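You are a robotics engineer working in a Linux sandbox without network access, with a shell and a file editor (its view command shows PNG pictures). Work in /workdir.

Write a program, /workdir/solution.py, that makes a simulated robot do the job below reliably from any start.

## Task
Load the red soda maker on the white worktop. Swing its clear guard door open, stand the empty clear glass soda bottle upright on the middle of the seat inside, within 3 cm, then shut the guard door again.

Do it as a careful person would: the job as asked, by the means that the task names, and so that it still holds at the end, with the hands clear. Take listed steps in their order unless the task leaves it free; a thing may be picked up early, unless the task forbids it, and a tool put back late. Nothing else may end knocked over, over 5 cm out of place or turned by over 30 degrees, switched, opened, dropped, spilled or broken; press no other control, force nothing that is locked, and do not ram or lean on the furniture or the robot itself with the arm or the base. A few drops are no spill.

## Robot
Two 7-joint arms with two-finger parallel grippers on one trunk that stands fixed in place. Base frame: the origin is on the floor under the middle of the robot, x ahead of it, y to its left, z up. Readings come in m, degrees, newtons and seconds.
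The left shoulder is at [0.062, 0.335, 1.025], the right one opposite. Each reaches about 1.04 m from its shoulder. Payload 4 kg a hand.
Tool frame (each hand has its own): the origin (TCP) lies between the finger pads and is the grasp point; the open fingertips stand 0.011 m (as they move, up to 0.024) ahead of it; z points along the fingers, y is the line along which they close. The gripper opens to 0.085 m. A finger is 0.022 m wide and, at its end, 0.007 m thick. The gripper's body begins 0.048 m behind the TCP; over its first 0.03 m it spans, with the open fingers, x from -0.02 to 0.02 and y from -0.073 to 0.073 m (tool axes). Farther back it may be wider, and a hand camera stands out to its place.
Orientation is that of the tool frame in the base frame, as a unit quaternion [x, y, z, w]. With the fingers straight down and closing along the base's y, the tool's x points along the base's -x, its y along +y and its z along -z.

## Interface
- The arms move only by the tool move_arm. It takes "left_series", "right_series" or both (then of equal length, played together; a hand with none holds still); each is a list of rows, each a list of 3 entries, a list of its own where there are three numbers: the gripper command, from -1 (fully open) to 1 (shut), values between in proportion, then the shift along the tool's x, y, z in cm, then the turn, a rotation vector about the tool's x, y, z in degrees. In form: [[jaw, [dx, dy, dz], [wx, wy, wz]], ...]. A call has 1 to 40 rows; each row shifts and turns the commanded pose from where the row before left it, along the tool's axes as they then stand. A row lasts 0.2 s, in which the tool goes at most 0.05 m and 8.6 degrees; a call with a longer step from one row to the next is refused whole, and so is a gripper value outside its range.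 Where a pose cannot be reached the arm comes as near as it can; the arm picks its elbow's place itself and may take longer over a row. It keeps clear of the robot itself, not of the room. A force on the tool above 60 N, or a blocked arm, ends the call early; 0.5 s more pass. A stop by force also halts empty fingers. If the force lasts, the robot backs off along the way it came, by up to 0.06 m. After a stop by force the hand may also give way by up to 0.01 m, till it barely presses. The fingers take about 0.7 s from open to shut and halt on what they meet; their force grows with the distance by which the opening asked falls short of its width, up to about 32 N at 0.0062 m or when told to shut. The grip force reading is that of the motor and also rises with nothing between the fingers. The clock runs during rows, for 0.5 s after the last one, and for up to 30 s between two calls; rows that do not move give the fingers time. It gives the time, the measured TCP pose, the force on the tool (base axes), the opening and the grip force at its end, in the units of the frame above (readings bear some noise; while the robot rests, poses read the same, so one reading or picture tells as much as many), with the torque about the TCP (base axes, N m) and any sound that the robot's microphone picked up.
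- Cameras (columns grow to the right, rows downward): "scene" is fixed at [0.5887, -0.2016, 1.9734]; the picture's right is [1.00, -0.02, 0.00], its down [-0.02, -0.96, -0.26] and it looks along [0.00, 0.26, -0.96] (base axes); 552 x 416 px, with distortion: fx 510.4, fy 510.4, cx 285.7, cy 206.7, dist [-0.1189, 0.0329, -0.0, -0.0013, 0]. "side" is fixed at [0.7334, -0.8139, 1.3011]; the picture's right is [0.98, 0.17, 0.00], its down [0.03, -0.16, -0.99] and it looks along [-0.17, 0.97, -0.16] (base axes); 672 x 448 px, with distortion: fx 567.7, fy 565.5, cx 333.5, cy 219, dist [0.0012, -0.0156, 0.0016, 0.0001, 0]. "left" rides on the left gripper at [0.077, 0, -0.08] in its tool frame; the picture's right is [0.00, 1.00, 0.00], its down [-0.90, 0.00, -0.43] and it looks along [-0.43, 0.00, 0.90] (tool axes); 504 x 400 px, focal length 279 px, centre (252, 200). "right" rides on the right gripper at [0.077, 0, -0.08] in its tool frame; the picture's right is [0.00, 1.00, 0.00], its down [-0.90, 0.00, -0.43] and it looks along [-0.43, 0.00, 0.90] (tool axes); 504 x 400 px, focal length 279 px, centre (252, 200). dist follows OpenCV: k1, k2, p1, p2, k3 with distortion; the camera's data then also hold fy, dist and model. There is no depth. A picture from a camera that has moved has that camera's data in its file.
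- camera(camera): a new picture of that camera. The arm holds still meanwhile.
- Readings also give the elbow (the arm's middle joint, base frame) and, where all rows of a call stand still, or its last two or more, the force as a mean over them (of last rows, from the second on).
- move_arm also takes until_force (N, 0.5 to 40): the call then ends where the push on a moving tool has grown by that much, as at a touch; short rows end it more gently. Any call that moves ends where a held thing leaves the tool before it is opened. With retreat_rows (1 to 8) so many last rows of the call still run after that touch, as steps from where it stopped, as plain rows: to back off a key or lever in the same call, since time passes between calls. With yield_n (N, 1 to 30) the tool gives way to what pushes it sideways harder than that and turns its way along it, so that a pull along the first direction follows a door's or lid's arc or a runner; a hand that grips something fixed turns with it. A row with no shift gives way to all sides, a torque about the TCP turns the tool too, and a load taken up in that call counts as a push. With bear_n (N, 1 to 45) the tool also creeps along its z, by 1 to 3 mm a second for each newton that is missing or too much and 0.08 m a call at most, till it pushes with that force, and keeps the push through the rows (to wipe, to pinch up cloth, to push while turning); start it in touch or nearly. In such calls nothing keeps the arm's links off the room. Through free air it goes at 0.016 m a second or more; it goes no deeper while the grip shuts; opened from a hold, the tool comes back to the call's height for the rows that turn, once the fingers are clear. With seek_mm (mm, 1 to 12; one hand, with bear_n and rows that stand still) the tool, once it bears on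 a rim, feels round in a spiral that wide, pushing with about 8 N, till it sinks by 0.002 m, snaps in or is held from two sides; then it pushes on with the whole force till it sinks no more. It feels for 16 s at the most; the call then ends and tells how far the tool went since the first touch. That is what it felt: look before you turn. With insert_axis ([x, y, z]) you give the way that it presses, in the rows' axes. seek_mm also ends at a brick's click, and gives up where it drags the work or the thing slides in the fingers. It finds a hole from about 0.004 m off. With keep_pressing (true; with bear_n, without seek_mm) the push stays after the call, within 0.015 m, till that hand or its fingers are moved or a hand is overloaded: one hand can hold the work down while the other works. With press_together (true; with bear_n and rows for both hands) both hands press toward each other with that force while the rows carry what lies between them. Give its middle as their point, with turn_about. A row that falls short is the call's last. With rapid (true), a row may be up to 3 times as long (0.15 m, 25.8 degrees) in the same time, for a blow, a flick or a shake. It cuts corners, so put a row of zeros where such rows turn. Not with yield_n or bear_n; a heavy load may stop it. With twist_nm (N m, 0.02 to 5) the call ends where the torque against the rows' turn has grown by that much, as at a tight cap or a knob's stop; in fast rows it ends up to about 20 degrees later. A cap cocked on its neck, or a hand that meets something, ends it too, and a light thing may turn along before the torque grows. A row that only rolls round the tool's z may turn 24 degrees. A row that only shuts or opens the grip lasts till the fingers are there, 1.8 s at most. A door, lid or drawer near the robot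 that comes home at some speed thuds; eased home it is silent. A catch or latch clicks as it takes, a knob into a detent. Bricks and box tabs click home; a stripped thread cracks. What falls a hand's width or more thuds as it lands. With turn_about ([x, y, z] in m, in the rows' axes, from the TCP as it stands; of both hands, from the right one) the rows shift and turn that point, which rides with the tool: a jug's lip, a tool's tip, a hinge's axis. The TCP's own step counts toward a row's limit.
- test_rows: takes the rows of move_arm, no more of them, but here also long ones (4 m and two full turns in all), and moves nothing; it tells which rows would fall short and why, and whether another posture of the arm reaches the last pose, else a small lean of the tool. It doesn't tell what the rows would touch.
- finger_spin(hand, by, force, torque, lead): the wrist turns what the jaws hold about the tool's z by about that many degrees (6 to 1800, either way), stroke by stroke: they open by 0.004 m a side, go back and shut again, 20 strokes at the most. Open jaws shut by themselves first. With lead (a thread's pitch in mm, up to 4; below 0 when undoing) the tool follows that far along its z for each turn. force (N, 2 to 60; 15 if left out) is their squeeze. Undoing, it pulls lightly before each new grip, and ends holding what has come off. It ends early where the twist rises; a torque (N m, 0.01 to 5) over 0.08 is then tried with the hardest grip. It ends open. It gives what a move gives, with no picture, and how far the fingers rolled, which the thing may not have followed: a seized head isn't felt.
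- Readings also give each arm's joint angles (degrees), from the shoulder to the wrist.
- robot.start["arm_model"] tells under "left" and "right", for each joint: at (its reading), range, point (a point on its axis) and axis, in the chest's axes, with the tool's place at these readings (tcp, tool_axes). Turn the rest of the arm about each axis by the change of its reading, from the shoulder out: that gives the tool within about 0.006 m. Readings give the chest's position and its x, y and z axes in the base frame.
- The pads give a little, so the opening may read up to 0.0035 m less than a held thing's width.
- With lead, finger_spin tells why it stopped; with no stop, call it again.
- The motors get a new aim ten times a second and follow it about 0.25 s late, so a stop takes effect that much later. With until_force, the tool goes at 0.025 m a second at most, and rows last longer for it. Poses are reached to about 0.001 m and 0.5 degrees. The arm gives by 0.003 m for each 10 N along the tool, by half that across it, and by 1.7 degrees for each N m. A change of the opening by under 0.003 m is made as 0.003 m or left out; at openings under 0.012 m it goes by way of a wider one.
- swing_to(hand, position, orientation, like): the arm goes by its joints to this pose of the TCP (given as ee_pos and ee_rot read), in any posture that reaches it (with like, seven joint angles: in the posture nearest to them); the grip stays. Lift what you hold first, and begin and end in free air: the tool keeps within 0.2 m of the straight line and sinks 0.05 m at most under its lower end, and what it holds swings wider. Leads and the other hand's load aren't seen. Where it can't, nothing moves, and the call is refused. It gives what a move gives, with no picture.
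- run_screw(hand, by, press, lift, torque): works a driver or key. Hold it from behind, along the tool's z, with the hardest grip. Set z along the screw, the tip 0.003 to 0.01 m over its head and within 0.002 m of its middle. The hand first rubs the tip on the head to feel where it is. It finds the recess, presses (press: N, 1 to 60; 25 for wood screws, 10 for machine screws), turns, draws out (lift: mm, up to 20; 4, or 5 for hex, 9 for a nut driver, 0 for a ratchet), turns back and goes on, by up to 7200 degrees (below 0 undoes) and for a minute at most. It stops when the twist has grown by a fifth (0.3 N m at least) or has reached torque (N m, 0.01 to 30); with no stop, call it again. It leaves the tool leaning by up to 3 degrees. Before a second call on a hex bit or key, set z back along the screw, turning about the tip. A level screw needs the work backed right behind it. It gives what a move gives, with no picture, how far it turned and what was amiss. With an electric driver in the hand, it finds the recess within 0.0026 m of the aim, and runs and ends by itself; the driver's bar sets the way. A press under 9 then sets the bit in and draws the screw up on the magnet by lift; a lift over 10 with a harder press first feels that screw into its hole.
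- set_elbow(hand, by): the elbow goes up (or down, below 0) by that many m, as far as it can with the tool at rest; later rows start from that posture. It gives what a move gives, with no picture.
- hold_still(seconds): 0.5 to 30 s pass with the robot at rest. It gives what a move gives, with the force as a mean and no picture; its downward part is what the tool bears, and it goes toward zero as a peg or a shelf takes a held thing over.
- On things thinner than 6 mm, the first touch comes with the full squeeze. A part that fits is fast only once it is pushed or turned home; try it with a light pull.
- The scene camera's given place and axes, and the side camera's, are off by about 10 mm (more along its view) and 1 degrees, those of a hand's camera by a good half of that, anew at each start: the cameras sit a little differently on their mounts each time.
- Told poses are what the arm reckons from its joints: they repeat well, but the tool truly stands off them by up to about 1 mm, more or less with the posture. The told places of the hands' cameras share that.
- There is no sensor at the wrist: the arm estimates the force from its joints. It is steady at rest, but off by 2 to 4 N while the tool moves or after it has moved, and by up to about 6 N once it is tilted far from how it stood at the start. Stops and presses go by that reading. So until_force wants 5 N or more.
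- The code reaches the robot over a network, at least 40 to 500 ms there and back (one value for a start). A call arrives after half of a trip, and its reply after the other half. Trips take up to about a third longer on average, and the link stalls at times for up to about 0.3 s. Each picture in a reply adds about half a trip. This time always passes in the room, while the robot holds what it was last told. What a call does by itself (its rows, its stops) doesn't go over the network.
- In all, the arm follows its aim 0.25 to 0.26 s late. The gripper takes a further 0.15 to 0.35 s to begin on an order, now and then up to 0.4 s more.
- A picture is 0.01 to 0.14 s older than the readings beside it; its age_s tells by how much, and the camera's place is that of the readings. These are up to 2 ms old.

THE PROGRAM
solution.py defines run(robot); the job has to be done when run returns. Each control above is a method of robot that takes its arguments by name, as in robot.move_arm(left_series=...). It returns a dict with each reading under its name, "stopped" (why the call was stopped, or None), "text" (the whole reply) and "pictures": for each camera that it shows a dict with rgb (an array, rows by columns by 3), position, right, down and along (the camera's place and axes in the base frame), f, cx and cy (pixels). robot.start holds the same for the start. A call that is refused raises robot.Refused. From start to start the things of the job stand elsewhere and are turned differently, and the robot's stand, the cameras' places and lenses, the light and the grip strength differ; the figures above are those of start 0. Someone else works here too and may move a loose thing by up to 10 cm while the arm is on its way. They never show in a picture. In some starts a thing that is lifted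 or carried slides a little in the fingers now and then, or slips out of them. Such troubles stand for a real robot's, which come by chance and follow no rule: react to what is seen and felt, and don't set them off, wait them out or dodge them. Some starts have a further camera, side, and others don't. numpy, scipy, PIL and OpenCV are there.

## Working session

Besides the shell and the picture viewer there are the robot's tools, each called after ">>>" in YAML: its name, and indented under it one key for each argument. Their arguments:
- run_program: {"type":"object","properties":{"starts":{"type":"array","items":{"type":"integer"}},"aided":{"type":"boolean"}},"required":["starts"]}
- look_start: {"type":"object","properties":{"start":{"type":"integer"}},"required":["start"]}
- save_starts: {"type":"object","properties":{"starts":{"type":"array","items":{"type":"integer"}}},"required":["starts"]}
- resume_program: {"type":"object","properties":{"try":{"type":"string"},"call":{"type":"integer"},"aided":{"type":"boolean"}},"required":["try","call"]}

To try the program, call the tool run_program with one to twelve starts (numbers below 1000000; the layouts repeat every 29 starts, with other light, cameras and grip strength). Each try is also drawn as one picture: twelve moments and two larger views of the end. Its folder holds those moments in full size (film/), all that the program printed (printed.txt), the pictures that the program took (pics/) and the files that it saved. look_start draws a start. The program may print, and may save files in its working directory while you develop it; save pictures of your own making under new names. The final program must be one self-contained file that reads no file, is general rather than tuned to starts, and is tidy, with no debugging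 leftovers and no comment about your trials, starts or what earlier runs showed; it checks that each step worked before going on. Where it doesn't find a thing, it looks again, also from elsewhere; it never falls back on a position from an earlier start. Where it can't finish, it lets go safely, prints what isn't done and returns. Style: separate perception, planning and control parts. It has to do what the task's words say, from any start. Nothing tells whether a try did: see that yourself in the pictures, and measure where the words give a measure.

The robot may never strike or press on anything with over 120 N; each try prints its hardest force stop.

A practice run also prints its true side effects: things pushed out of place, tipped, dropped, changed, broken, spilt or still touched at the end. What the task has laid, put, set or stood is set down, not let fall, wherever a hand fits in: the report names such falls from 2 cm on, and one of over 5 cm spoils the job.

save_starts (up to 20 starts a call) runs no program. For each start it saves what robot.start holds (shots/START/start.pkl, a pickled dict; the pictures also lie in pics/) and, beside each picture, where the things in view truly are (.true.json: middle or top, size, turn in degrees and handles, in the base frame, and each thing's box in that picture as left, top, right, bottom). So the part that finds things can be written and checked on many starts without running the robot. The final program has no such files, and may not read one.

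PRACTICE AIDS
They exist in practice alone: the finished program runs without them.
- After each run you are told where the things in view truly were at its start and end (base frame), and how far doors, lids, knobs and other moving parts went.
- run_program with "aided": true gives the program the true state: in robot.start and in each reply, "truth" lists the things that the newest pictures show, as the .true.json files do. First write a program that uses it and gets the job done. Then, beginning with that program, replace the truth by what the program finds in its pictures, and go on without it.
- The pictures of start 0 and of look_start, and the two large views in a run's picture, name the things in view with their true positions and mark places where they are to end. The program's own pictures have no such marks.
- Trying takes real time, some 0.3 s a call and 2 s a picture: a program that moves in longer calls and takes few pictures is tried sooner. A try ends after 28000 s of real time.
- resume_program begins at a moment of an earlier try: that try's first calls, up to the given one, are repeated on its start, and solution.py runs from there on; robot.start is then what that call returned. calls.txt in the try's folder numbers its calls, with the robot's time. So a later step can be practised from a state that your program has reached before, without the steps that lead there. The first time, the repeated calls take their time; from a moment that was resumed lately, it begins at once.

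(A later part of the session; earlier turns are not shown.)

```bash
cd /workdir/dev; for f in common.py geo.py tload.py t12.py t13.py t14.py t10.py t9.py t4.py tplan.py slides.py; do echo "### $f"; cat $f; done; ls ../runs ../runs/015* | head -60
```

```text
### common.py
import pickle,json,glob,numpy as np,cv2
def load(i):
    s=pickle.load(open(f'/workdir/shots/{i}/start.pkl','rb'))
    things={}
    for f in glob.glob(f'/workdir/shots/{i}/pics/*.true.json'):
        for o in json.load(open(f))['things']: things[o['name']]=o
    return s,things
def montage(ims,cols,path,labels=None):
    h=max(i.shape[0] for i in ims); w=max(i.shape[1] for i in ims)
    rows=(len(ims)+cols-1)//cols
    M=np.zeros((rows*h,cols*w,3),np.uint8)
    for k,im in enumerate(ims):
        im=np.ascontiguousarray(im).copy()
        if im.ndim==2: im=np.dstack([im]*3)
        if labels: cv2.putText(im,str(labels[k]),(5,20),0,0.7,(255,255,0),2)
        M[k//cols*h:k//cols*h+im.shape[0],k%cols*w:k%cols*w+im.shape[1]]=im
    cv2.imwrite(path,M[...,::-1])
def truth_frame(t):
    if 'soda maker cabin' in t:
        c=t['soda maker cabin']; a=np.radians(c['yaw']+90)
        return np.array(c['top'])-[0,0,.02],a
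    return np.array(t['soda maker guard door']['pivot'])+[.087,-.075,-.022],0.
### geo.py
from common import *
from scipy.spatial.transform import Rotation as Rot
def proj(p,X,m=np.zeros(6)):
    R=np.array([p['right'],p['down'],p['along']]); c=(np.asarray(X)-p['position'])@R.T
    c=Rot.from_rotvec(m[3:]).apply(c-m[:3])
    u=c[...,:2]/c[...,2:]
    if 'dist' in p:
        k1,k2,p1,p2,k3=p['dist']; x,y=u[...,0],u[...,1]; r2=x*x+y*y; f=1+k1*r2+k2*r2**2+k3*r2**3
        u=np.stack([x*f+2*p1*x*y+p2*(r2+2*x*x),y*f+p1*(r2+2*y*y)+2*p2*x*y],-1)
    return u*[p['f'],p.get('fy',p['f'])]+[p['cx'],p['cy']]
def crop(im,x0,y0,x1,y1,k,gamma=0.7,grid=20):
    c=cv2.resize(im[y0:y1,x0:x1],None,fx=k,fy=k,interpolation=cv2.INTER_CUBIC)
    c=(255*(c/255.)**gamma).astype(np.uint8)
    if grid:
        for x in range(-(-x0//grid)*grid,x1,grid):
            X=int((x-x0+.5)*k); cv2.line(c,(X,0),(X,8),(0,255,0)); cv2.putText(c,str(x),(X-10,20),0,.35,(0,255,0))
        for y in range(-(-y0//grid)*grid,y1,grid):
            Y=int((y-y0+.5)*k); cv2.line(c,(0,Y),(8,Y),(0,255,0)); cv2.putText(c,str(y),(10,Y+4),0,.35,(0,255,0))
    return c
def logs(run):
    L=[]
    for f in glob.glob(f'/workdir/runs/{run}*/log_*.pkl'): L+=pickle.load(open(f,'rb'))
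    return {(n,c):(p,l) for n,c,p,l in L}
def back(p,uv,axis,val,o=(0.915,0,0)):
    d=np.array(p['right'])*(uv[0]-p['cx'])/p['f']+np.array(p['down'])*(uv[1]-p['cy'])/p['f']+p['along']
    c=np.array(p['position'])-o
    return c+d*(val-c[axis])/d[axis]
def runlog(folder):
    out=[]
    with open(folder+'/log.pkl','rb') as f:
        while True:
            try: out.append(pickle.load(f))
            except EOFError: return out
### tload.py
import sys,time,os
from geo import *
for f in ('p0_head','p1_shapes','p2a','p2b','p2c'):
    if os.path.exists(f+'.py'): exec(open(f+'.py').read())
np.set_printoptions(precision=3,suppress=True,linewidth=200)
def mkview(c,p,l):
    if c in HANDS: v=View(c,p,l[c+'_finger_gap'])
    else: v=View(c,p)
    return v
def true_maker(t):
    if 'soda maker cabin' in t or abs(t['soda maker guard door']['pivot'][1])<.3:
        o,a=truth_frame(t); return Pose(o,about_z(a))
    return Pose(np.array([.6825,.6825,.91]),about_z(np.pi/4))
def batches(folder):
    out=[]; last=None
    for n,c,p,l,t in runlog(folder):
        if l['time']!=last: out.append([]); last=l['time']
        v=mkview(c,p,l); v.n=n; v.truth=t; v.reading=l; out[-1].append(v)
    return out
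### t12.py
exec(open('tload.py').read())
import io,contextlib
def err(F,m):
    M=F.maker; return np.r_[m.inward(M.pos)*1000,np.degrees(np.arctan2(*(m.rot.T@M.rot)[[1,0],0])),np.degrees(F.door)].round(1)
for f in sorted(os.path.dirname(g) for g in glob.glob('/workdir/runs/'+sys.argv[1]+'/log.pkl'))[int(sys.argv[2])::2]:
    B=batches(f)[:4]; m=true_maker(B[0][0].truth)
    with contextlib.redirect_stdout(io.StringIO()) as o: g=locate_maker(B[1])
    print(f[14:],o.getvalue()[17:-1],(m.inward([g[0],g[1],.91])[:2]*1000).round(),round(np.degrees(g[2]-np.arctan2(m.rot[1,0],m.rot[0,0])),1),end=' ')
    R=[]
    for d in (0,-4,4):
        F=MakerFit([v.name for v in B[0]],g[0],g[1],g[2]+d*DEGREE); n=F.update(B[1]); R.append((n,F)); print('%.0f:%.1f'%(n,err(F,m)[3]),end=' ')
    F=max(R,key=lambda r:r[0])[1]; print(err(F,m),end=' ')
    for b in B[2:]:
        if len(b)==1: n=F.update(b); print('%.0f'%n,err(F,m),end=' ')
    print()
### t13.py
exec(open('tload.py').read())
import pickle
D=[];ims=[]
for f in sorted(glob.glob('/workdir/runs/015*')):
    B=batches(f); g=locate_maker(B[1]); R=[]
    for d in (0,-4,4):
        F=MakerFit([v.name for v in B[0]],g[0],g[1],g[2]+d*DEGREE); R.append((F.update(B[1]),F))
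    F=max(R,key=lambda r:r[0])[1]
    for b in B[2:]: F.update(b)
    m=true_maker(B[0][0].truth); t={}
    _,t0=load(int(f.split('start')[1])%29); t.update(t0)
    for b in B: t.update(b[-1].truth)
    D.append((f,F.state,F.slots,t)); ims+=[b[0].rgb.astype(np.uint8) for b in B[2:]]
pickle.dump(D,open('states2.pkl','wb'))
montage([ims[i] for i in (0,1,2,5,6,7,8,9,10,17,18,22)],4,'../view/a.png')
### t14.py
exec(open('tload.py').read())
import pickle
def layers(image,blur,win,floor,clip,grad=0):
    image=cv2.GaussianBlur(np.log(image+30),(0,0),blur)
    xx,xy,yy,gx,gy=(cv2.Sobel(image,cv2.CV_32F,*o,ksize=3)/k for o,k in (((2,0),4),((1,1),4),((0,2),4),((1,0),8),((0,1),8)))
    a=np.arange(12,dtype=np.float32)[:,None,None]*np.pi/12
    b=np.sin(a)**2*xx-np.sin(2*a)*xy+np.cos(a)**2*yy
    e=cv2.GaussianBlur((b**2).mean(0)+grad*(gx**2+gy**2),(0,0),win)
    return np.tanh(b/np.sqrt(e+floor*np.percentile(e,25))/clip).astype(np.float32)
SH={'soda bottle':(((.0407,.006),(.0407,.158),(.0375,.178),(.033,.194),(.0172,.226),(.0172,.25)),((.016,.25),(.0335,.194))),'spotted white wine glass':(WINE_GLASSES[0],(WINE_GLASSES[0][-1],)),'spotted red wine glass':(WINE_GLASSES[1],(WINE_GLASSES[1][-1],))}
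def data():
  for f,st,sl,t in pickle.load(open('states2.pkl','rb')):
    B=batches(f); M=maker_at(*st[[0,1,3,2]]); V=[b[0] for b in B[2:]]
    yield f[-2:],V,[v.told.remounted(st[sl[v.name]]).within(M) for v in V],M,t
if __name__=='__main__':
  VAR=eval(sys.argv[2]); step=.0025
  key=[k for k in SH if sys.argv[1] in k][0]; prof,rings=SH[key]
  G=grid(np.arange(-.43,.0,step),np.arange(-.32,.44,step),[0.])[:,:,0]; res=[]
  for name,V,C,M,t in data():
    if key not in t: continue
    p=M.inward(t[key]['centre']); near=norm(G[...,:2]-p[:2])<.012
    oth=np.min([norm(G[...,:2]-M.inward(t[o]['centre'])[:2]) for o in SH if o in t and (o==key or 'wine' in o and 'wine' in key)],0)>.05
    maps=[[] for _ in VAR]
    for v,c in zip(V,C):
        a,e=map(c.project,outline(c.pose.pos,G.reshape(-1,3),prof,rings)); s=e-a; mid=(a+e)/2
        d=np.round(np.arctan2(s[...,1],s[...,0])*12/np.pi).astype(int)%12
        x,y=(np.clip(mid[...,k]+.5,0,v.size[k]-1).astype(int) for k in (0,1)); idx=(d*v.size[1]+y)*v.size[0]+x
        n=(idx.shape[1]-20*len(rings))//2
        for m,var in zip(maps,VAR):
            o=dict(blur=.9,win=3,floor=4,clip=2,grad=0,sil=1,sh=1); o.update(var)
            w=np.minimum(norm(s),4); w[:,:2*n]*=o['sil']; w[:,2*n+20:]*=o['sh']; w=w/np.sqrt((w*w).sum(1,keepdims=True)/3+1)*v.shows(mid)
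            r=layers(v.rgb.mean(2),*[o[k] for k in ('blur','win','floor','clip','grad')]).ravel()[idx]*w
            m.append(ndimage.maximum_filter(r.sum(1).reshape(G.shape[:2]),5))
    row=[]
    for m in maps: S=sum(m); row.append((S[near].max(),S[oth].max()))
    res.append(row); print(name,' '.join('%.1f/%.1f'%r for r in row),'|',' '.join('%.1f/%.1f'%(a[near].max(),a[oth].max()) for a in maps[0]),flush=True)
  res=np.array(res); q=res[...,0]/res[...,1]; print('mean',q.mean(0).round(2),'min',q.min(0).round(2))
### t10.py
__name__='x'; exec(open('t8.py').read())
def layers(image,blur,win,floor,clip,grad=0):
    image=cv2.GaussianBlur(np.log(image+30),(0,0),blur)
    xx,xy,yy,gx,gy=(cv2.Sobel(image,cv2.CV_32F,*o,ksize=3)/k for o,k in (((2,0),4),((1,1),4),((0,2),4),((1,0),8),((0,1),8)))
    a=np.arange(12,dtype=np.float32)[:,None,None]*np.pi/12
    b=np.sin(a)**2*xx-np.sin(2*a)*xy+np.cos(a)**2*yy
    e=cv2.GaussianBlur((b**2).mean(0)+grad*(gx**2+gy**2),(0,0),win)
    return np.tanh(b/np.sqrt(e+floor*np.percentile(e,25))/clip).astype(np.float32)
VAR=eval(sys.argv[2]); step=.015
key=[k for k in SH if sys.argv[1] in k][0]
G=grid(np.arange(-.42,.05,step),np.arange(-.32,.44,step),[0.])[:,:,0].reshape(-1,3)
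res=[]
for i,(name,V,C,M,t) in enumerate(surveys()):
    if key not in t or i%2==int(sys.argv[3]): continue
    p=M.inward(t[key]['centre']); near=norm(G[...,:2]-p[:2])<.02
    oth=np.min([norm(G[...,:2]-M.inward(t[o]['centre'])[:2]) for o in SH if o in t and (o==key or 'wine' in o and 'wine' in key)],0)>.06
    row=[];t0=time.time()
    for var in VAR:
      o=dict(blur=.9,win=3,floor=1,clip=2,grad=0,sym=.5,shr=.001,sh=1,base=0,pw=1); o.update(var)
      prof,rings=SH[key]
      if 'bottle' in key: prof,rings=((.0417,.006),(.0417,.158),(.0385,.178),(.0335,.194),(.0172,.226),(.0172,.25)),((.016,.25),)+((.0335,.194),)*o['sh']+((.039,.004),)*o['base']
      prof=np.array(prof)-[o['shr']-.0007,0]; S=[]
      for v,c in zip(V,C):
        a,e=map(c.project,outline(c.pose.pos,G,prof,rings)); s=e-a; mid=(a+e)/2
        d=np.round(np.arctan2(s[...,1],s[...,0])*12/np.pi).astype(int)%12; w=np.minimum(norm(s),4); w=(w/np.sqrt(w.sum(1,keepdims=True)+1)*v.shows(mid)).astype(np.float32)
        R=5 if v.name in HANDS else 10
        L=np.pad(layers(v.rgb.mean(2),*[o[k] for k in ('blur','win','floor','clip','grad')]),((0,0),(R,R),(R,R)))
        Wn=np.lib.stride_tricks.sliding_window_view(L,(2*R+1,2*R+1),(1,2))
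        x,y=(np.clip(mid[...,k]+.5,0,v.size[k]-1).astype(int) for k in (0,1))
        n=(x.shape[1]-20*len(rings))//2; sg=np.r_[np.ones(n),-np.ones(n),np.zeros(20*len(rings))].astype(np.float32)
        r=np.stack([w,w*sg],1)@Wn[d,y,x].reshape(*x.shape,-1)
        pen=(norm(grid(span(R,1),span(R,1))).ravel()/R)**2*.7
        S.append((r[:,0]-o['sym']*np.abs(r[:,1])-pen).max(1))
      S=np.maximum(np.array(S),0)**o['pw']; A=S.sum(0)**(1/o['pw']); H=S[[v.name in HANDS for v in V]].sum(0)**(1/o['pw'])
      row.append((A[near].max(),A[oth].max(),H[near].max(),H[oth].max()))
    res.append(row); print(name[4:],' '.join('%.2f,%.2f'%(r[0]/r[1],r[2]/r[3]) for r in row),'%.1f'%((time.time()-t0)/len(VAR)),flush=True)
res=np.array(res)
for k in (0,2): q=res[...,k]/res[...,k+1]; print('mean',q.mean(0).round(2),'min',q.min(0).round(2))
### t9.py
__name__='x'; exec(open('t8.py').read())
key=sys.argv[1]; key=[k for k in SH if key in k][0]; prof,rings=SH[key]
A={};Rg={}
dr=np.arange(-.008,.0081,.001); RZ=grid(np.arange(0,.262,.002),np.arange(.008,.05,.001))
for f,mp,mr,keep in pickle.load(open('states.pkl','rb')):
    B=batches(f); st=keep[-1][1]; sl=keep[-1][2]; seen=set()
    for b in B[1:len(keep)]:
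      for v in b:
        t=v.truth.get(key)
        if t is None or t['tilt']>2 or t['centre'][2]>1.037: continue
        c=v.told.remounted(st[sl[v.name]]); foot=np.array([*t['centre'][:2],.91]); d=norm(foot+.15*UP-c.pose.pos)
        tag=(v.name,*np.round(c.pose.pos,2),*foot)
        if tag in seen or not v.shows(c.project(foot+.2*UP),20) or d>1.3: continue
        seen.add(tag); L=line_layers(v.rgb.mean(2),1.0,4)
        G=foot+grid(span(.008,.001),span(.008,.001),[0.]).reshape(-1,3)
        s=line_scores(v,c,L,*outline(c.pose.pos,G,prof,rings)); foot=G[s.argmax()]
        el=np.degrees(np.arcsin((c.pose.pos[2]-1.06)/d)); grp=int(np.digitize(el,[22,40,60]))
        rows=[]
        for o in dr:
            a,e=outline(c.pose.pos,foot[None],np.array(prof)+[o,0],()); ok=norm(a-e)[0]>0
            r=line_scores(v,c,L,a[0][:,None],e[0][:,None]); n=len(r)//2; rows.append(np.where(ok[:n],(r[:n]+r[n:])/2,np.nan))
        A.setdefault(grp,[]).append(np.array(rows).T)
        P=foot+circle(RZ[...,1:2],RZ[...,0:1],np.linspace(0,2*np.pi,33))
        Rg.setdefault(grp,[]).append(line_scores(v,c,L,P[:,:,1:],P[:,:,:-1]))
ims=[]
def im(a,k): return cv2.resize(cv2.applyColorMap((np.clip(np.nan_to_num(a)[::-1]*k+.5,0,1)*255).astype(np.uint8),cv2.COLORMAP_JET)[...,::-1],(210,655),interpolation=0)
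for g in sorted(A):
    ims+=[im(np.nanmean(A[g],0),.7),im(np.mean(Rg[g],0),.15)]
    m=np.mean(Rg[g],0); pk=(m==ndimage.maximum_filter(m,(7,5)))&(m>1); print(g,len(A[g]),[(*RZ[i,j].round(3).tolist(),round(float(m[i,j]),1)) for i,j in zip(*np.nonzero(pk))])
    a=np.nan_to_num(np.nanmean(A[g],0)); print((dr[a.argmax(1)]*1000).round().astype(int),a.max(1).round(1))
montage(ims,8,'../view/a.png')
### t4.py
exec(open('tload.py').read())
ims=[];lab=[]
for f in sys.argv[1:]:
    B=batches('/workdir/runs/'+f); k=0
    for b in B:
        for v in b:
            if v.name in HANDS and 'soda bottle' in v.truth and v.gap>.02:
                c=np.array(v.truth['soda bottle']['centre']); top=c+[0,0,.125]
                d=norm(top-v.tool.pos)
                if d<.2 and k<12:
                    k+=1
                    px=v.told.project(top).astype(int)
                    x0=int(np.clip(px[0]-90,0,504-180)); y0=int(np.clip(px[1]-70,0,400-180))
                    ims.append(crop(v.rgb.astype(np.uint8),x0,y0,x0+180,y0+180,1.6,grid=0)); lab.append(f[9:]+' %d'%v.n)
    while len(ims)%6: ims.append(ims[0]*0); lab.append('')
montage(ims,6,'../view/a.png',lab)
### tplan.py
import sys,time
from common import *
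for f in ('p0_head','p1_shapes','p3_planning'): exec(open(f+'.py').read())
np.set_printoptions(precision=3,suppress=True,linewidth=200)
def scene_of(t):
    o,a=truth_frame(t); m=Pose(o,about_z(a))
    G=tuple(Glass(m.inward(v['centre'])*[1,1,0],v['size'][0]/2,v['size'][2]) for k,v in t.items() if 'wine glass' in k)
    return Scene(m,0.,m.inward(t['soda bottle']['centre'])*[1,1,0],G)
def show(name,P,sc,plans,q,t0):
    for k,p in enumerate(plans):
        tr=P.transit(p.hand,p.posture,transit_blocks(sc),q)
        if tr is not None: break
    else: print('  ',name,'NO PLAN',len(plans)); return None
    m=p.move
    d=[round(np.degrees(v)) if 'yaw' in k or k in('pitch','end') else v if k=='gap' else v[0][0] if k=='stops' else sc.maker.inward(v.pos) if k=='pose' else '' for k,v in m.__dict__.items()]
    L=sum(norm(a-b) for a,b in zip(tr,tr[1:]))
    print('  ',name,k or '','%.1f'%p.cost,p.hand[0],np.round(np.degrees(p.posture)).astype(int),'L%.1f'%L+'v'*(len(tr)>2),*d,'%.0fs'%(time.time()-t0))
    return p
for i in map(int,sys.argv[1:]):
    s,t=load(i); sc=scene_of(t); P=Planner(s); q={h:np.radians(s[h+'_joint angles']) for h in HANDS}
    print(i,sc.bottle)
    for h in HANDS:
        t0=time.time(); p=show('rest',P,sc,P.plans(sc,resting_moves(sc,h),q,[h]),q,t0)
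        if p: q[h]=p.posture
    for h in HANDS:
        t0=time.time(); show('look',P,sc,P.plans(sc,lookout_moves(sc,h),q,[h]),q,t0)
    if sweep_clearance(sc,sc.bottle,BOTTLE_RADIUS,np.linspace(0,DOOR_OPEN,22))<.02:
        t0=time.time(); p=show('clear',P,sc,P.plans(sc,clearing_moves(sc),q),q,t0)
        if p: sc=replace(sc,bottle=p.move.goal)
    t0=time.time(); show('open',P,sc,P.plans(sc,door_moves(sc,DOOR_OPEN),q),q,t0); sc=replace(sc,door=DOOR_OPEN)
    t0=time.time()
    if not show('load',P,sc,P.plans(sc,loading_moves(sc),q),q,t0):
        t0=time.time(); p=show('stage',P,sc,P.plans(sc,clearing_moves(sc),q),q,t0)
        if p: sc=replace(sc,bottle=p.move.goal); show('load',P,sc,P.plans(sc,loading_moves(sc),q),q,t0)
    sc=replace(sc,bottle=SEAT_SPOT)
    t0=time.time(); show('shut',P,sc,P.plans(sc,door_moves(sc,0),q),q,t0)
### slides.py
from geo import *
import sys
np.set_printoptions(precision=1,suppress=True,linewidth=200)
for f in sorted(glob.glob('/workdir/runs/'+sys.argv[1])):
    print(f[14:],end=': ')
    for n,c,p,l,t in runlog(f):
        if c in('left','right') and .028<l[c+'_finger_gap']<.039 and l[c+'_gripper_force']>5:
            b=t['soda bottle']; print(f"[{(l[c+'_ee_pos'][2]-b['centre'][2]-.1154)*1000:.0f} t{b['tilt']} g{l[c+'_finger_gap']*1000:.1f} f{l[c+'_gripper_force']:.0f}]",end='')
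    print()
../runs:
003_start3
004_start0
005_start13
006_start13
007_start13
008_start0
008_start3
009_start28
009_start34
009_start35
009_start38
009_start41
009_start45
009_start46
009_start48
009_start51
009_start54
010_start41
011_start28
012_start46
013_start41
014_start46
015_start57
015_start61
015_start64
015_start65
015_start67
015_start68
015_start74
015_start75
015_start77
015_start80
015_start82
015_start83

../runs/015_start57:
calls.txt
film
film.png
log.pkl
moves.txt
pics
printed.txt
solution.py

../runs/015_start61:
calls.txt
film
film.png
log.pkl
moves.txt
pics
printed.txt
solution.py

../runs/015_start64:
calls.txt
film
film.png
```

```bash
cd /workdir/dev; python t13.py > /dev/null; echo done; cat ../runs/015_start57/printed.txt | head -20; cat ../runs/009_start34/moves.txt | cut -c1-220 | head -70
```

```text
done
DEV plan left [  4. -28.  40.  92. -47.  84.  66.] 0.76 {}
DEV plan right [  2. -27.  40.  92. -49.  86.  68.] 0.75 {}
DEV plan left [ 28.   5.   2.  47.  14.  95. -21.] 1.08 {}
DEV plan right [ 30.  12. -20.  50.  30.  92. -41.] 2.02 {}
DEV cpu 1
# 1 swing l t3 [0.3603, 0.222, 1.3064] [11, -5, 16, 70, -27, 105, 108] 5.5 F [1.4, -2.4, -0.6] gap 0.0853  [([0.729, -0.221, 1.035], 0)]
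# 2 swing l t6 [0.3299, 0.3601, 1.4006] [-1, -24, 42, 90, -53, 92, 72] 0.3 F [2.3, -0.8, 0.7] gap 0.0853  [([0.729, -0.221, 1.035], 0)]
# 4 swing r t9 [0.3341, -0.2453, 1.3035] [17, -12, 22, 76, -24, 101, 111] 0.2 F [-0.6, 0.5, -1.6] gap 0.0853  [([0.729, -0.221, 1.035], 0)]
# 5 swing r t12 [0.3296, -0.3598, 1.3999] [7, -27, 44, 90, -48, 87, 69] 0.7 F [-0.8, 2.3, 0.6] gap 0.0853  [([0.729, -0.221, 1.035], 0)]
# 11 swing l t21 [0.5379, 0.1432, 1.4013] [30, -2, 33, 76, -51, 65, 46] 3.1 F [1.9, -0.5, 1.2] gap 0.0853  [([0.729, -0.221, 1.035], 0)]
# 12 swing l t24 [0.6947, -0.0042, 1.2604] [53, 24, 45, 67, -38, 44, 26] 1.6 F [0.8, -0.2, 0.4] gap 0.0853  [([0.729, -0.221, 1.035], 0)]
# 15 move_ l t27 [0.6946, -0.0035, 1.261] [53, 24, 45, 67, -38, 44, 26]  F [1.2, -1.1, 1.4] gap 0.0317  [([0.729, -0.221, 1.035], 0)]
# 16 move_ l t29 [0.7473, -0.0343, 1.2073] [47, 33, 40, 62, -44, 41, 28]  F [1.3, 0.3, 0.8] gap 0.0317  [([0.729, -0.221, 1.035], 0)]
# 18 move_ l t32 [0.7874, -0.0561, 1.1773] [44, 40, 39, 55, -45, 40, 27]  F [0.6, 0.1, 1.5] gap 0.0317  [([0.729, -0.221, 1.035], 0)]
# 19 move_ l t34 [0.7874, -0.0557, 1.1775] [44, 40, 38, 54, -45, 40, 27]  F [0.5, 0.8, 1.4] gap 0.0097  [([0.729, -0.221, 1.035], 0)]
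# 24 move_ l t38 [0.7663, -0.0486, 1.1775] [46, 37, 39, 60, -46, 39, 30]  F [6.3, -0.2, 3.1] gap 0.0097  [([0.729, -0.221, 1.035], 0)]
# 25 move_ l t42 [0.6881, 0.1228, 1.1775] [29, 17, 28, 89, -60, 38, 67]  F [-2.2, -3.8, 3.1] gap 0.0101  [([0.729, -0.221, 1.035], 0)]
# 26 move_ l t45 [0.7007, 0.1491, 1.1778] [26, 18, 29, 86, -59, 42, 66]  F [-5.2, -1.3, 3.4] gap 0.0101  [([0.729, -0.221, 1.035], 0)]
# 27 move_ l t47 [0.7008, 0.1493, 1.1778] [26, 18, 29, 86, -59, 41, 66]  F [0.1, -1.2, 1.1] gap 0.032  [([0.729, -0.221, 1.035], 0)]
# 28 move_ l t50 [0.6298, 0.2026, 1.2523] [24, 7, 32, 86, -48, 52, 58]  F [2.1, -0.5, -0.3] gap 0.032  [([0.729, -0.221, 1.035], 0)]
# 30 move_ l t52 [0.63, 0.2021, 1.2518] [24, 7, 32, 86, -48, 52, 58]  F [1.8, -0.2, 0.4] gap 0.0853  [([0.729, -0.221, 1.035], 0)]
# 31 swing l t56 [0.4375, 0.1959, 1.454] [23, -15, 32, 81, -53, 72, 66] 0.3 F [1.1, -0.4, 1.6] gap 0.0853  [([0.729, -0.221, 1.035], 0)]
# 32 swing l t58 [0.33, 0.3604, 1.401] [-4, -23, 42, 90, -54, 93, 73] 2.9 F [1.7, -0.8, 2.2] gap 0.0853  [([0.729, -0.221, 1.035], 0)]
# 37 swing r t69 [0.4635, -0.3205, 1.3805] [5, -20, 28, 97, -51, 59, 64] 1.4 F [-2.6, 2.2, 1.1] gap 0.0853  [([0.729, -0.221, 1.035], 0)]
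# 38 swing r t72 [0.5574, -0.2806, 1.3405] [7, -14, 14, 104, -52, 30, 58] 0.5 F [-3.3, 1.1, 1.1] gap 0.0853  [([0.729, -0.221, 1.035], 0)]
# 39 swing r t74 [0.6076, -0.2461, 1.2903] [9, -7, 0, 111, -52, 0, 51] 2.6 F [-2.9, 1.6, 1.8] gap 0.0853  [([0.729, -0.221, 1.035], 0)]
# 40 swing r t77 [0.6167, -0.2205, 1.2473] [12, 0, -11, 118, -55, -28, 48] 6.5 F [-2.0, 2.1, 2.4] gap 0.0853  [([0.729, -0.221, 1.035], 0)]
# 42 move_ r t78 [0.6169, -0.2209, 1.2479] [12, 0, -11, 118, -55, -28, 48]  F [-2.0, 2.1, 2.4] gap 0.0853  [([0.729, -0.221, 1.035], 0)]
# 47 move_ r t82 [0.6908, -0.221, 1.1998] [5, 13, -16, 113, -41, -33, 36]  F [-3.6, 2.1, 1.3] gap 0.0853  [([0.729, -0.221, 1.035], 0)]
# 52 move_ r t87 [0.7145, -0.2215, 1.1501] [4, 20, -17, 114, -34, -40, 30]  F [-2.5, 1.7, 3.6] gap 0.0853  [([0.729, -0.221, 1.035], 0)]
# 54 move_ r t90 [0.7141, -0.2203, 1.1504] [4, 20, -17, 114, -34, -40, 30]  F [-2.7, 3.0, 5.0] gap 0.0356  [([0.729, -0.222, 1.035], 0)]
# 56 move_ r t96 [0.7507, -0.0034, 1.1618] [30, 35, -17, 86, -66, -49, 58]  F [-2.3, 1.7, -3.5] gap 0.0356  [([0.767, -0.002, 1.047], 1)]
# 58 move_ r t98 [0.7523, -0.0027, 1.1827] [30, 34, -17, 84, -70, -49, 64]  F [-1.9, 2.7, -5.5] gap 0.0356  [([0.768, -0.003, 1.067], 0)]
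# 60 move_ r t104 [0.8615, -0.0018, 1.1842] [26, 46, -17, 62, -74, -40, 76]  F [-3.8, 2.2, -4.8] gap 0.0356  [([0.878, 0.0, 1.069], 1)]
# 62 move_ r t106 [0.8706, -0.0024, 1.1744] [26, 47, -16, 61, -74, -40, 77]  F [-3.3, 2.8, -3.2] gap 0.0356  [([0.886, -0.002, 1.059], 1)]
# 64 move_ r t108 [0.8872, -0.0028, 1.1763] [25, 49, -17, 56, -76, -38, 81]  F [-3.2, 2.8, -3.2] gap 0.0356  [([0.903, -0.002, 1.061], 1)]
# 66 move_ r t110 [0.8854, -0.0019, 1.1709] [25, 49, -16, 57, -75, -38, 79]  F [-1.2, 2.0, -1.1] gap 0.0356  [([0.901, -0.001, 1.055], 1)]
# 68 move_ r t112 [0.8855, -0.0024, 1.1698] [25, 49, -16, 57, -75, -39, 79]  F [-1.6, 2.2, 2.1] gap 0.0432  [([0.902, 0.0, 1.055], 0)]
# 69 move_ r t114 [0.8366, -0.0026, 1.1786] [27, 43, -16, 68, -72, -42, 72]  F [-1.4, 3.0, 1.1] gap 0.0432  [([0.901, 0.0, 1.055], 0)]
# 71 move_ r t117 [0.6997, -0.0034, 1.2542] [32, 25, -19, 85, -79, -50, 74]  F [-0.9, 2.8, 0.7] gap 0.0432  [([0.901, 0.0, 1.055], 0)]
# 73 move_ r t120 [0.6998, -0.0027, 1.2536] [32, 25, -19, 85, -79, -50, 74]  F [-1.5, 2.5, 1.8] gap 0.0853  [([0.901, 0.0, 1.055], 0)]
# 74 swing r t122 [0.6997, -0.0135, 1.3012] [26, 16, -10, 89, -75, -19, 73] 0.8 F [-1.1, 2.1, 0.4] gap 0.0853  [([0.901, 0.0, 1.055], 0)]
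# 75 swing r t125 [0.6501, -0.0452, 1.3217] [19, 6, -2, 93, -68, 11, 69] 1.2 F [-0.8, 1.5, 0.5] gap 0.0853  [([0.901, 0.0, 1.055], 0)]
# 76 swing r t128 [0.5409, -0.2156, 1.4045] [12, -10, 20, 92, -60, 50, 70] 1.5 F [-0.6, 2.4, -0.2] gap 0.0853  [([0.901, 0.0, 1.055], 0)]
# 77 swing r t130 [0.3297, -0.3598, 1.4001] [8, -28, 44, 90, -48, 86, 68] 1.0 F [-0.8, 1.6, 0.2] gap 0.0853  [([0.901, 0.0, 1.055], 0)]
# 82 swing l t139 [0.4446, 0.1678, 1.3785] [11, -11, 22, 89, -58, 74, 67] 1.0 F [2.3, 0.0, 1.5] gap 0.0853  [([0.901, 0.0, 1.055], 0)]
# 83 swing l t141 [0.6155, 0.2099, 1.2607] [11, 5, 18, 87, -46, 52, 59] 6.2 F [1.1, -1.4, -0.2] gap 0.0853  [([0.901, 0.0, 1.055], 0)]
# 86 move_ l t144 [0.6151, 0.2103, 1.261] [12, 4, 18, 87, -46, 52, 58]  F [1.0, -0.9, 0.6] gap 0.032  [([0.901, 0.0, 1.055], 0)]
# 87 move_ l t146 [0.665, 0.1742, 1.2089] [17, 12, 20, 88, -51, 43, 62]  F [1.2, 0.1, 1.2] gap 0.032  [([0.901, 0.0, 1.055], 0)]
# 89 move_ l t149 [0.7014, 0.1489, 1.1763] [17, 18, 17, 86, -56, 39, 66]  F [1.1, 0.1, 1.1] gap 0.032  [([0.901, 0.0, 1.055], 0)]
# 90 move_ l t151 [0.7017, 0.1487, 1.1763] [17, 18, 17, 86, -55, 38, 66]  F [0.7, -0.4, 0.6] gap 0.0097  [([0.901, 0.0, 1.055], 0)]
# 95 move_ l t154 [0.6924, 0.1296, 1.1762] [23, 17, 19, 87, -49, 35, 57]  F [3.5, 1.7, 0.1] gap 0.0097  [([0.901, 0.0, 1.055], 0)]
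# 96 move_ l t159 [0.7612, -0.0487, 1.1767] [57, 41, 50, 57, -24, 40, -8]  F [-0.7, 4.5, -2.8] gap 0.0101  [([0.901, 0.0, 1.055], 0)]
# 97 move_ l t161 [0.7851, -0.0578, 1.1764] [55, 45, 51, 50, -24, 42, -12]  F [-3.7, 6.1, -2.7] gap 0.0101  [('heard', 'click'), ([0.901, 0.0, 1.055], 0)]
# 98 move_ l t163 [0.785, -0.0577, 1.1765] [55, 45, 51, 50, -24, 42, -11]  F [0.6, -0.5, 1.3] gap 0.0324  [([0.901, 0.0, 1.055], 0)]
# 99 move_ l t166 [0.6967, -0.0458, 1.258] [67, 33, 57, 59, -17, 45, -14]  F [2.1, -0.8, 0.4] gap 0.0324  [([0.901, 0.0, 1.055], 0)]
# 101 move_ l t169 [0.6968, -0.0463, 1.2585] [67, 33, 57, 58, -17, 46, -14]  F [1.8, -1.0, 0.4] gap 0.085  [([0.901, 0.0, 1.055], 0)]
# 102 swing l t174 [0.5092, 0.0758, 1.2856] [45, 4, 39, 77, -41, 72, 30] 6.5 F [1.5, -1.4, -0.2] gap 0.085  [([0.901, 0.0, 1.055], 0)]
# 103 swing l t177 [0.3294, 0.3606, 1.401] [-4, -23, 42, 90, -54, 93, 73] 3.0 F [1.4, 0.2, 0.3] gap 0.085  [([0.901, 0.0, 1.055], 0)]
```

View /workdir/view/a.png

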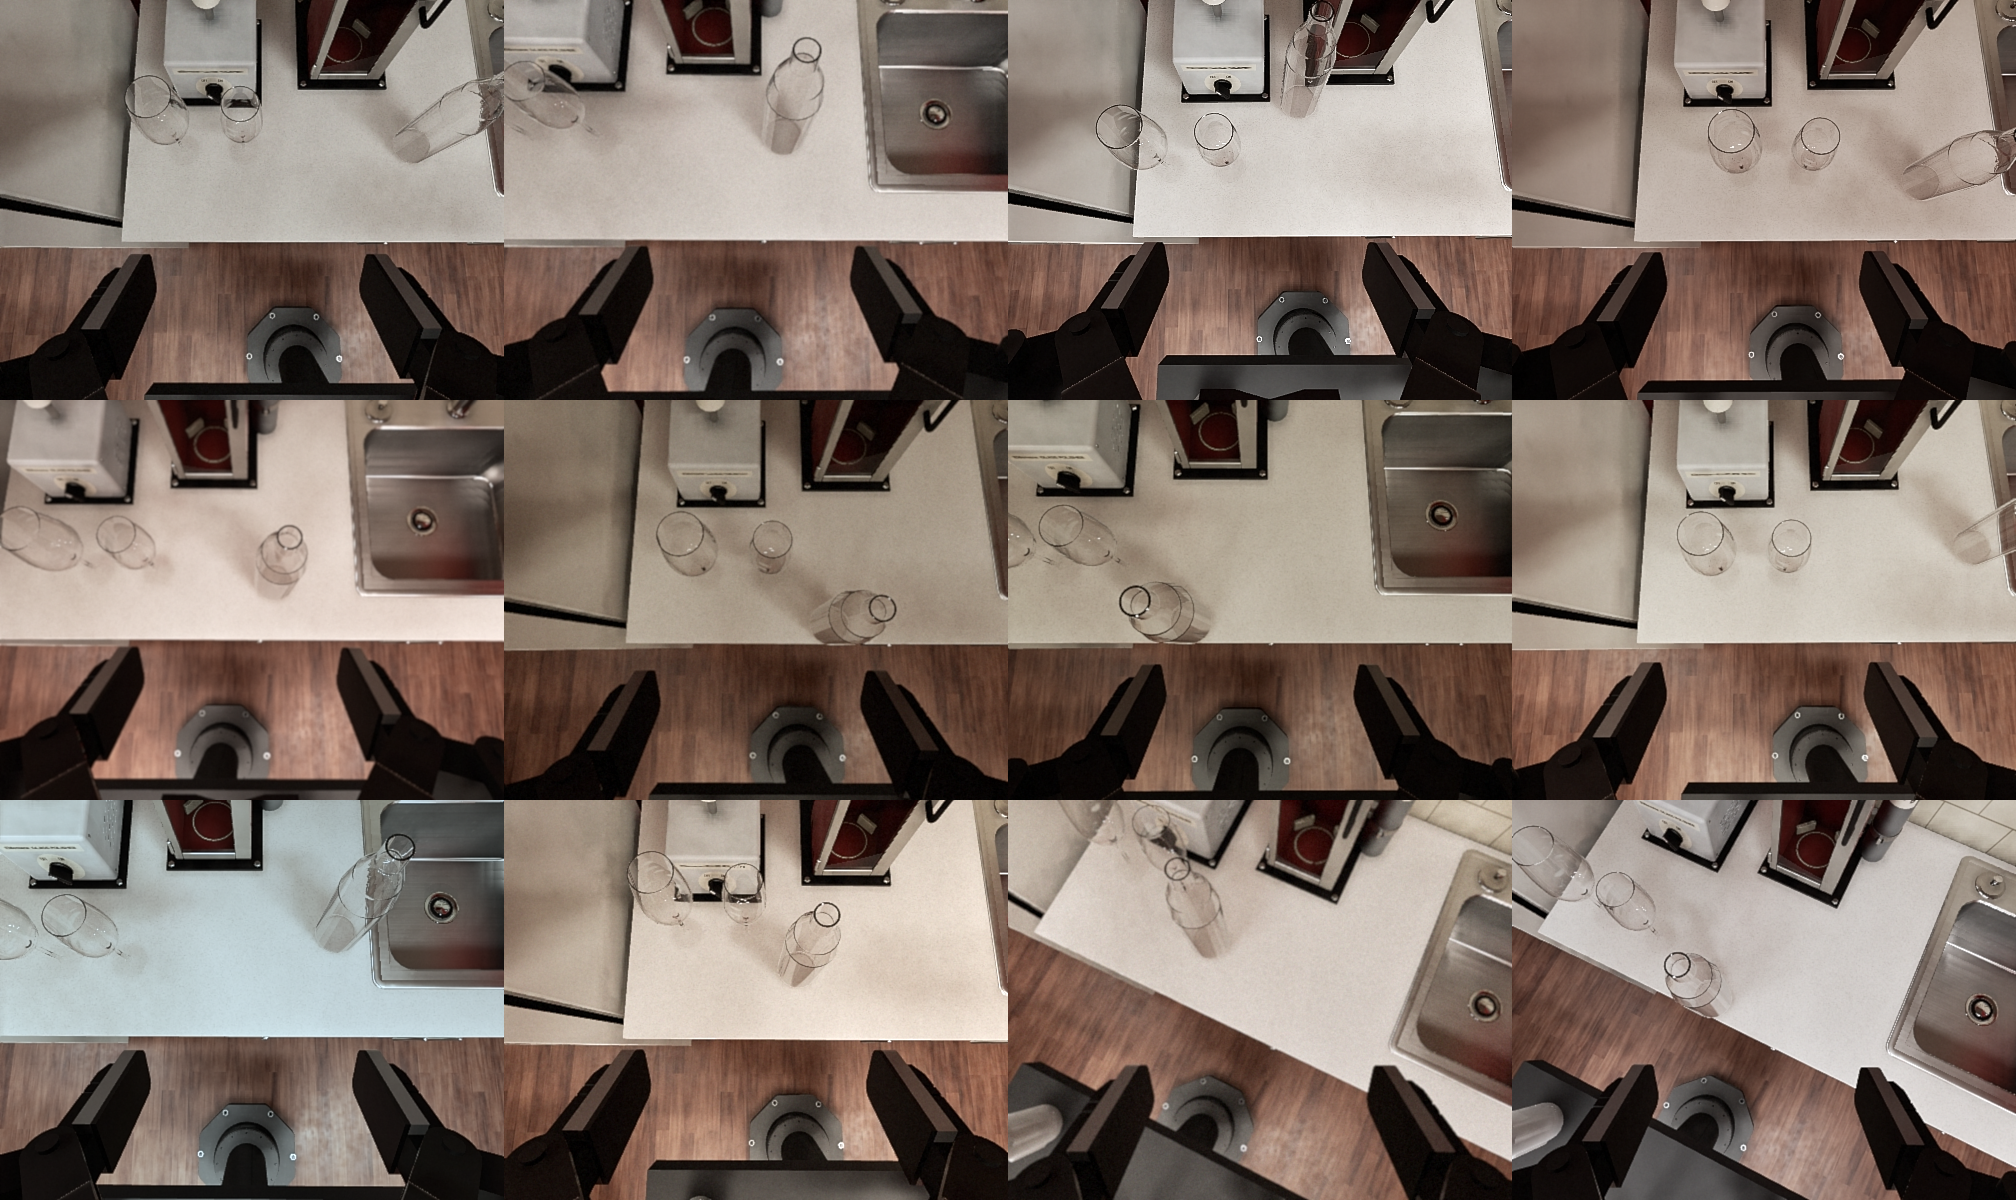

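```bash
cd /workdir/dev; python t4.py 008_start0 009_start41 009_start48; echo ok
```

```text
ok
```

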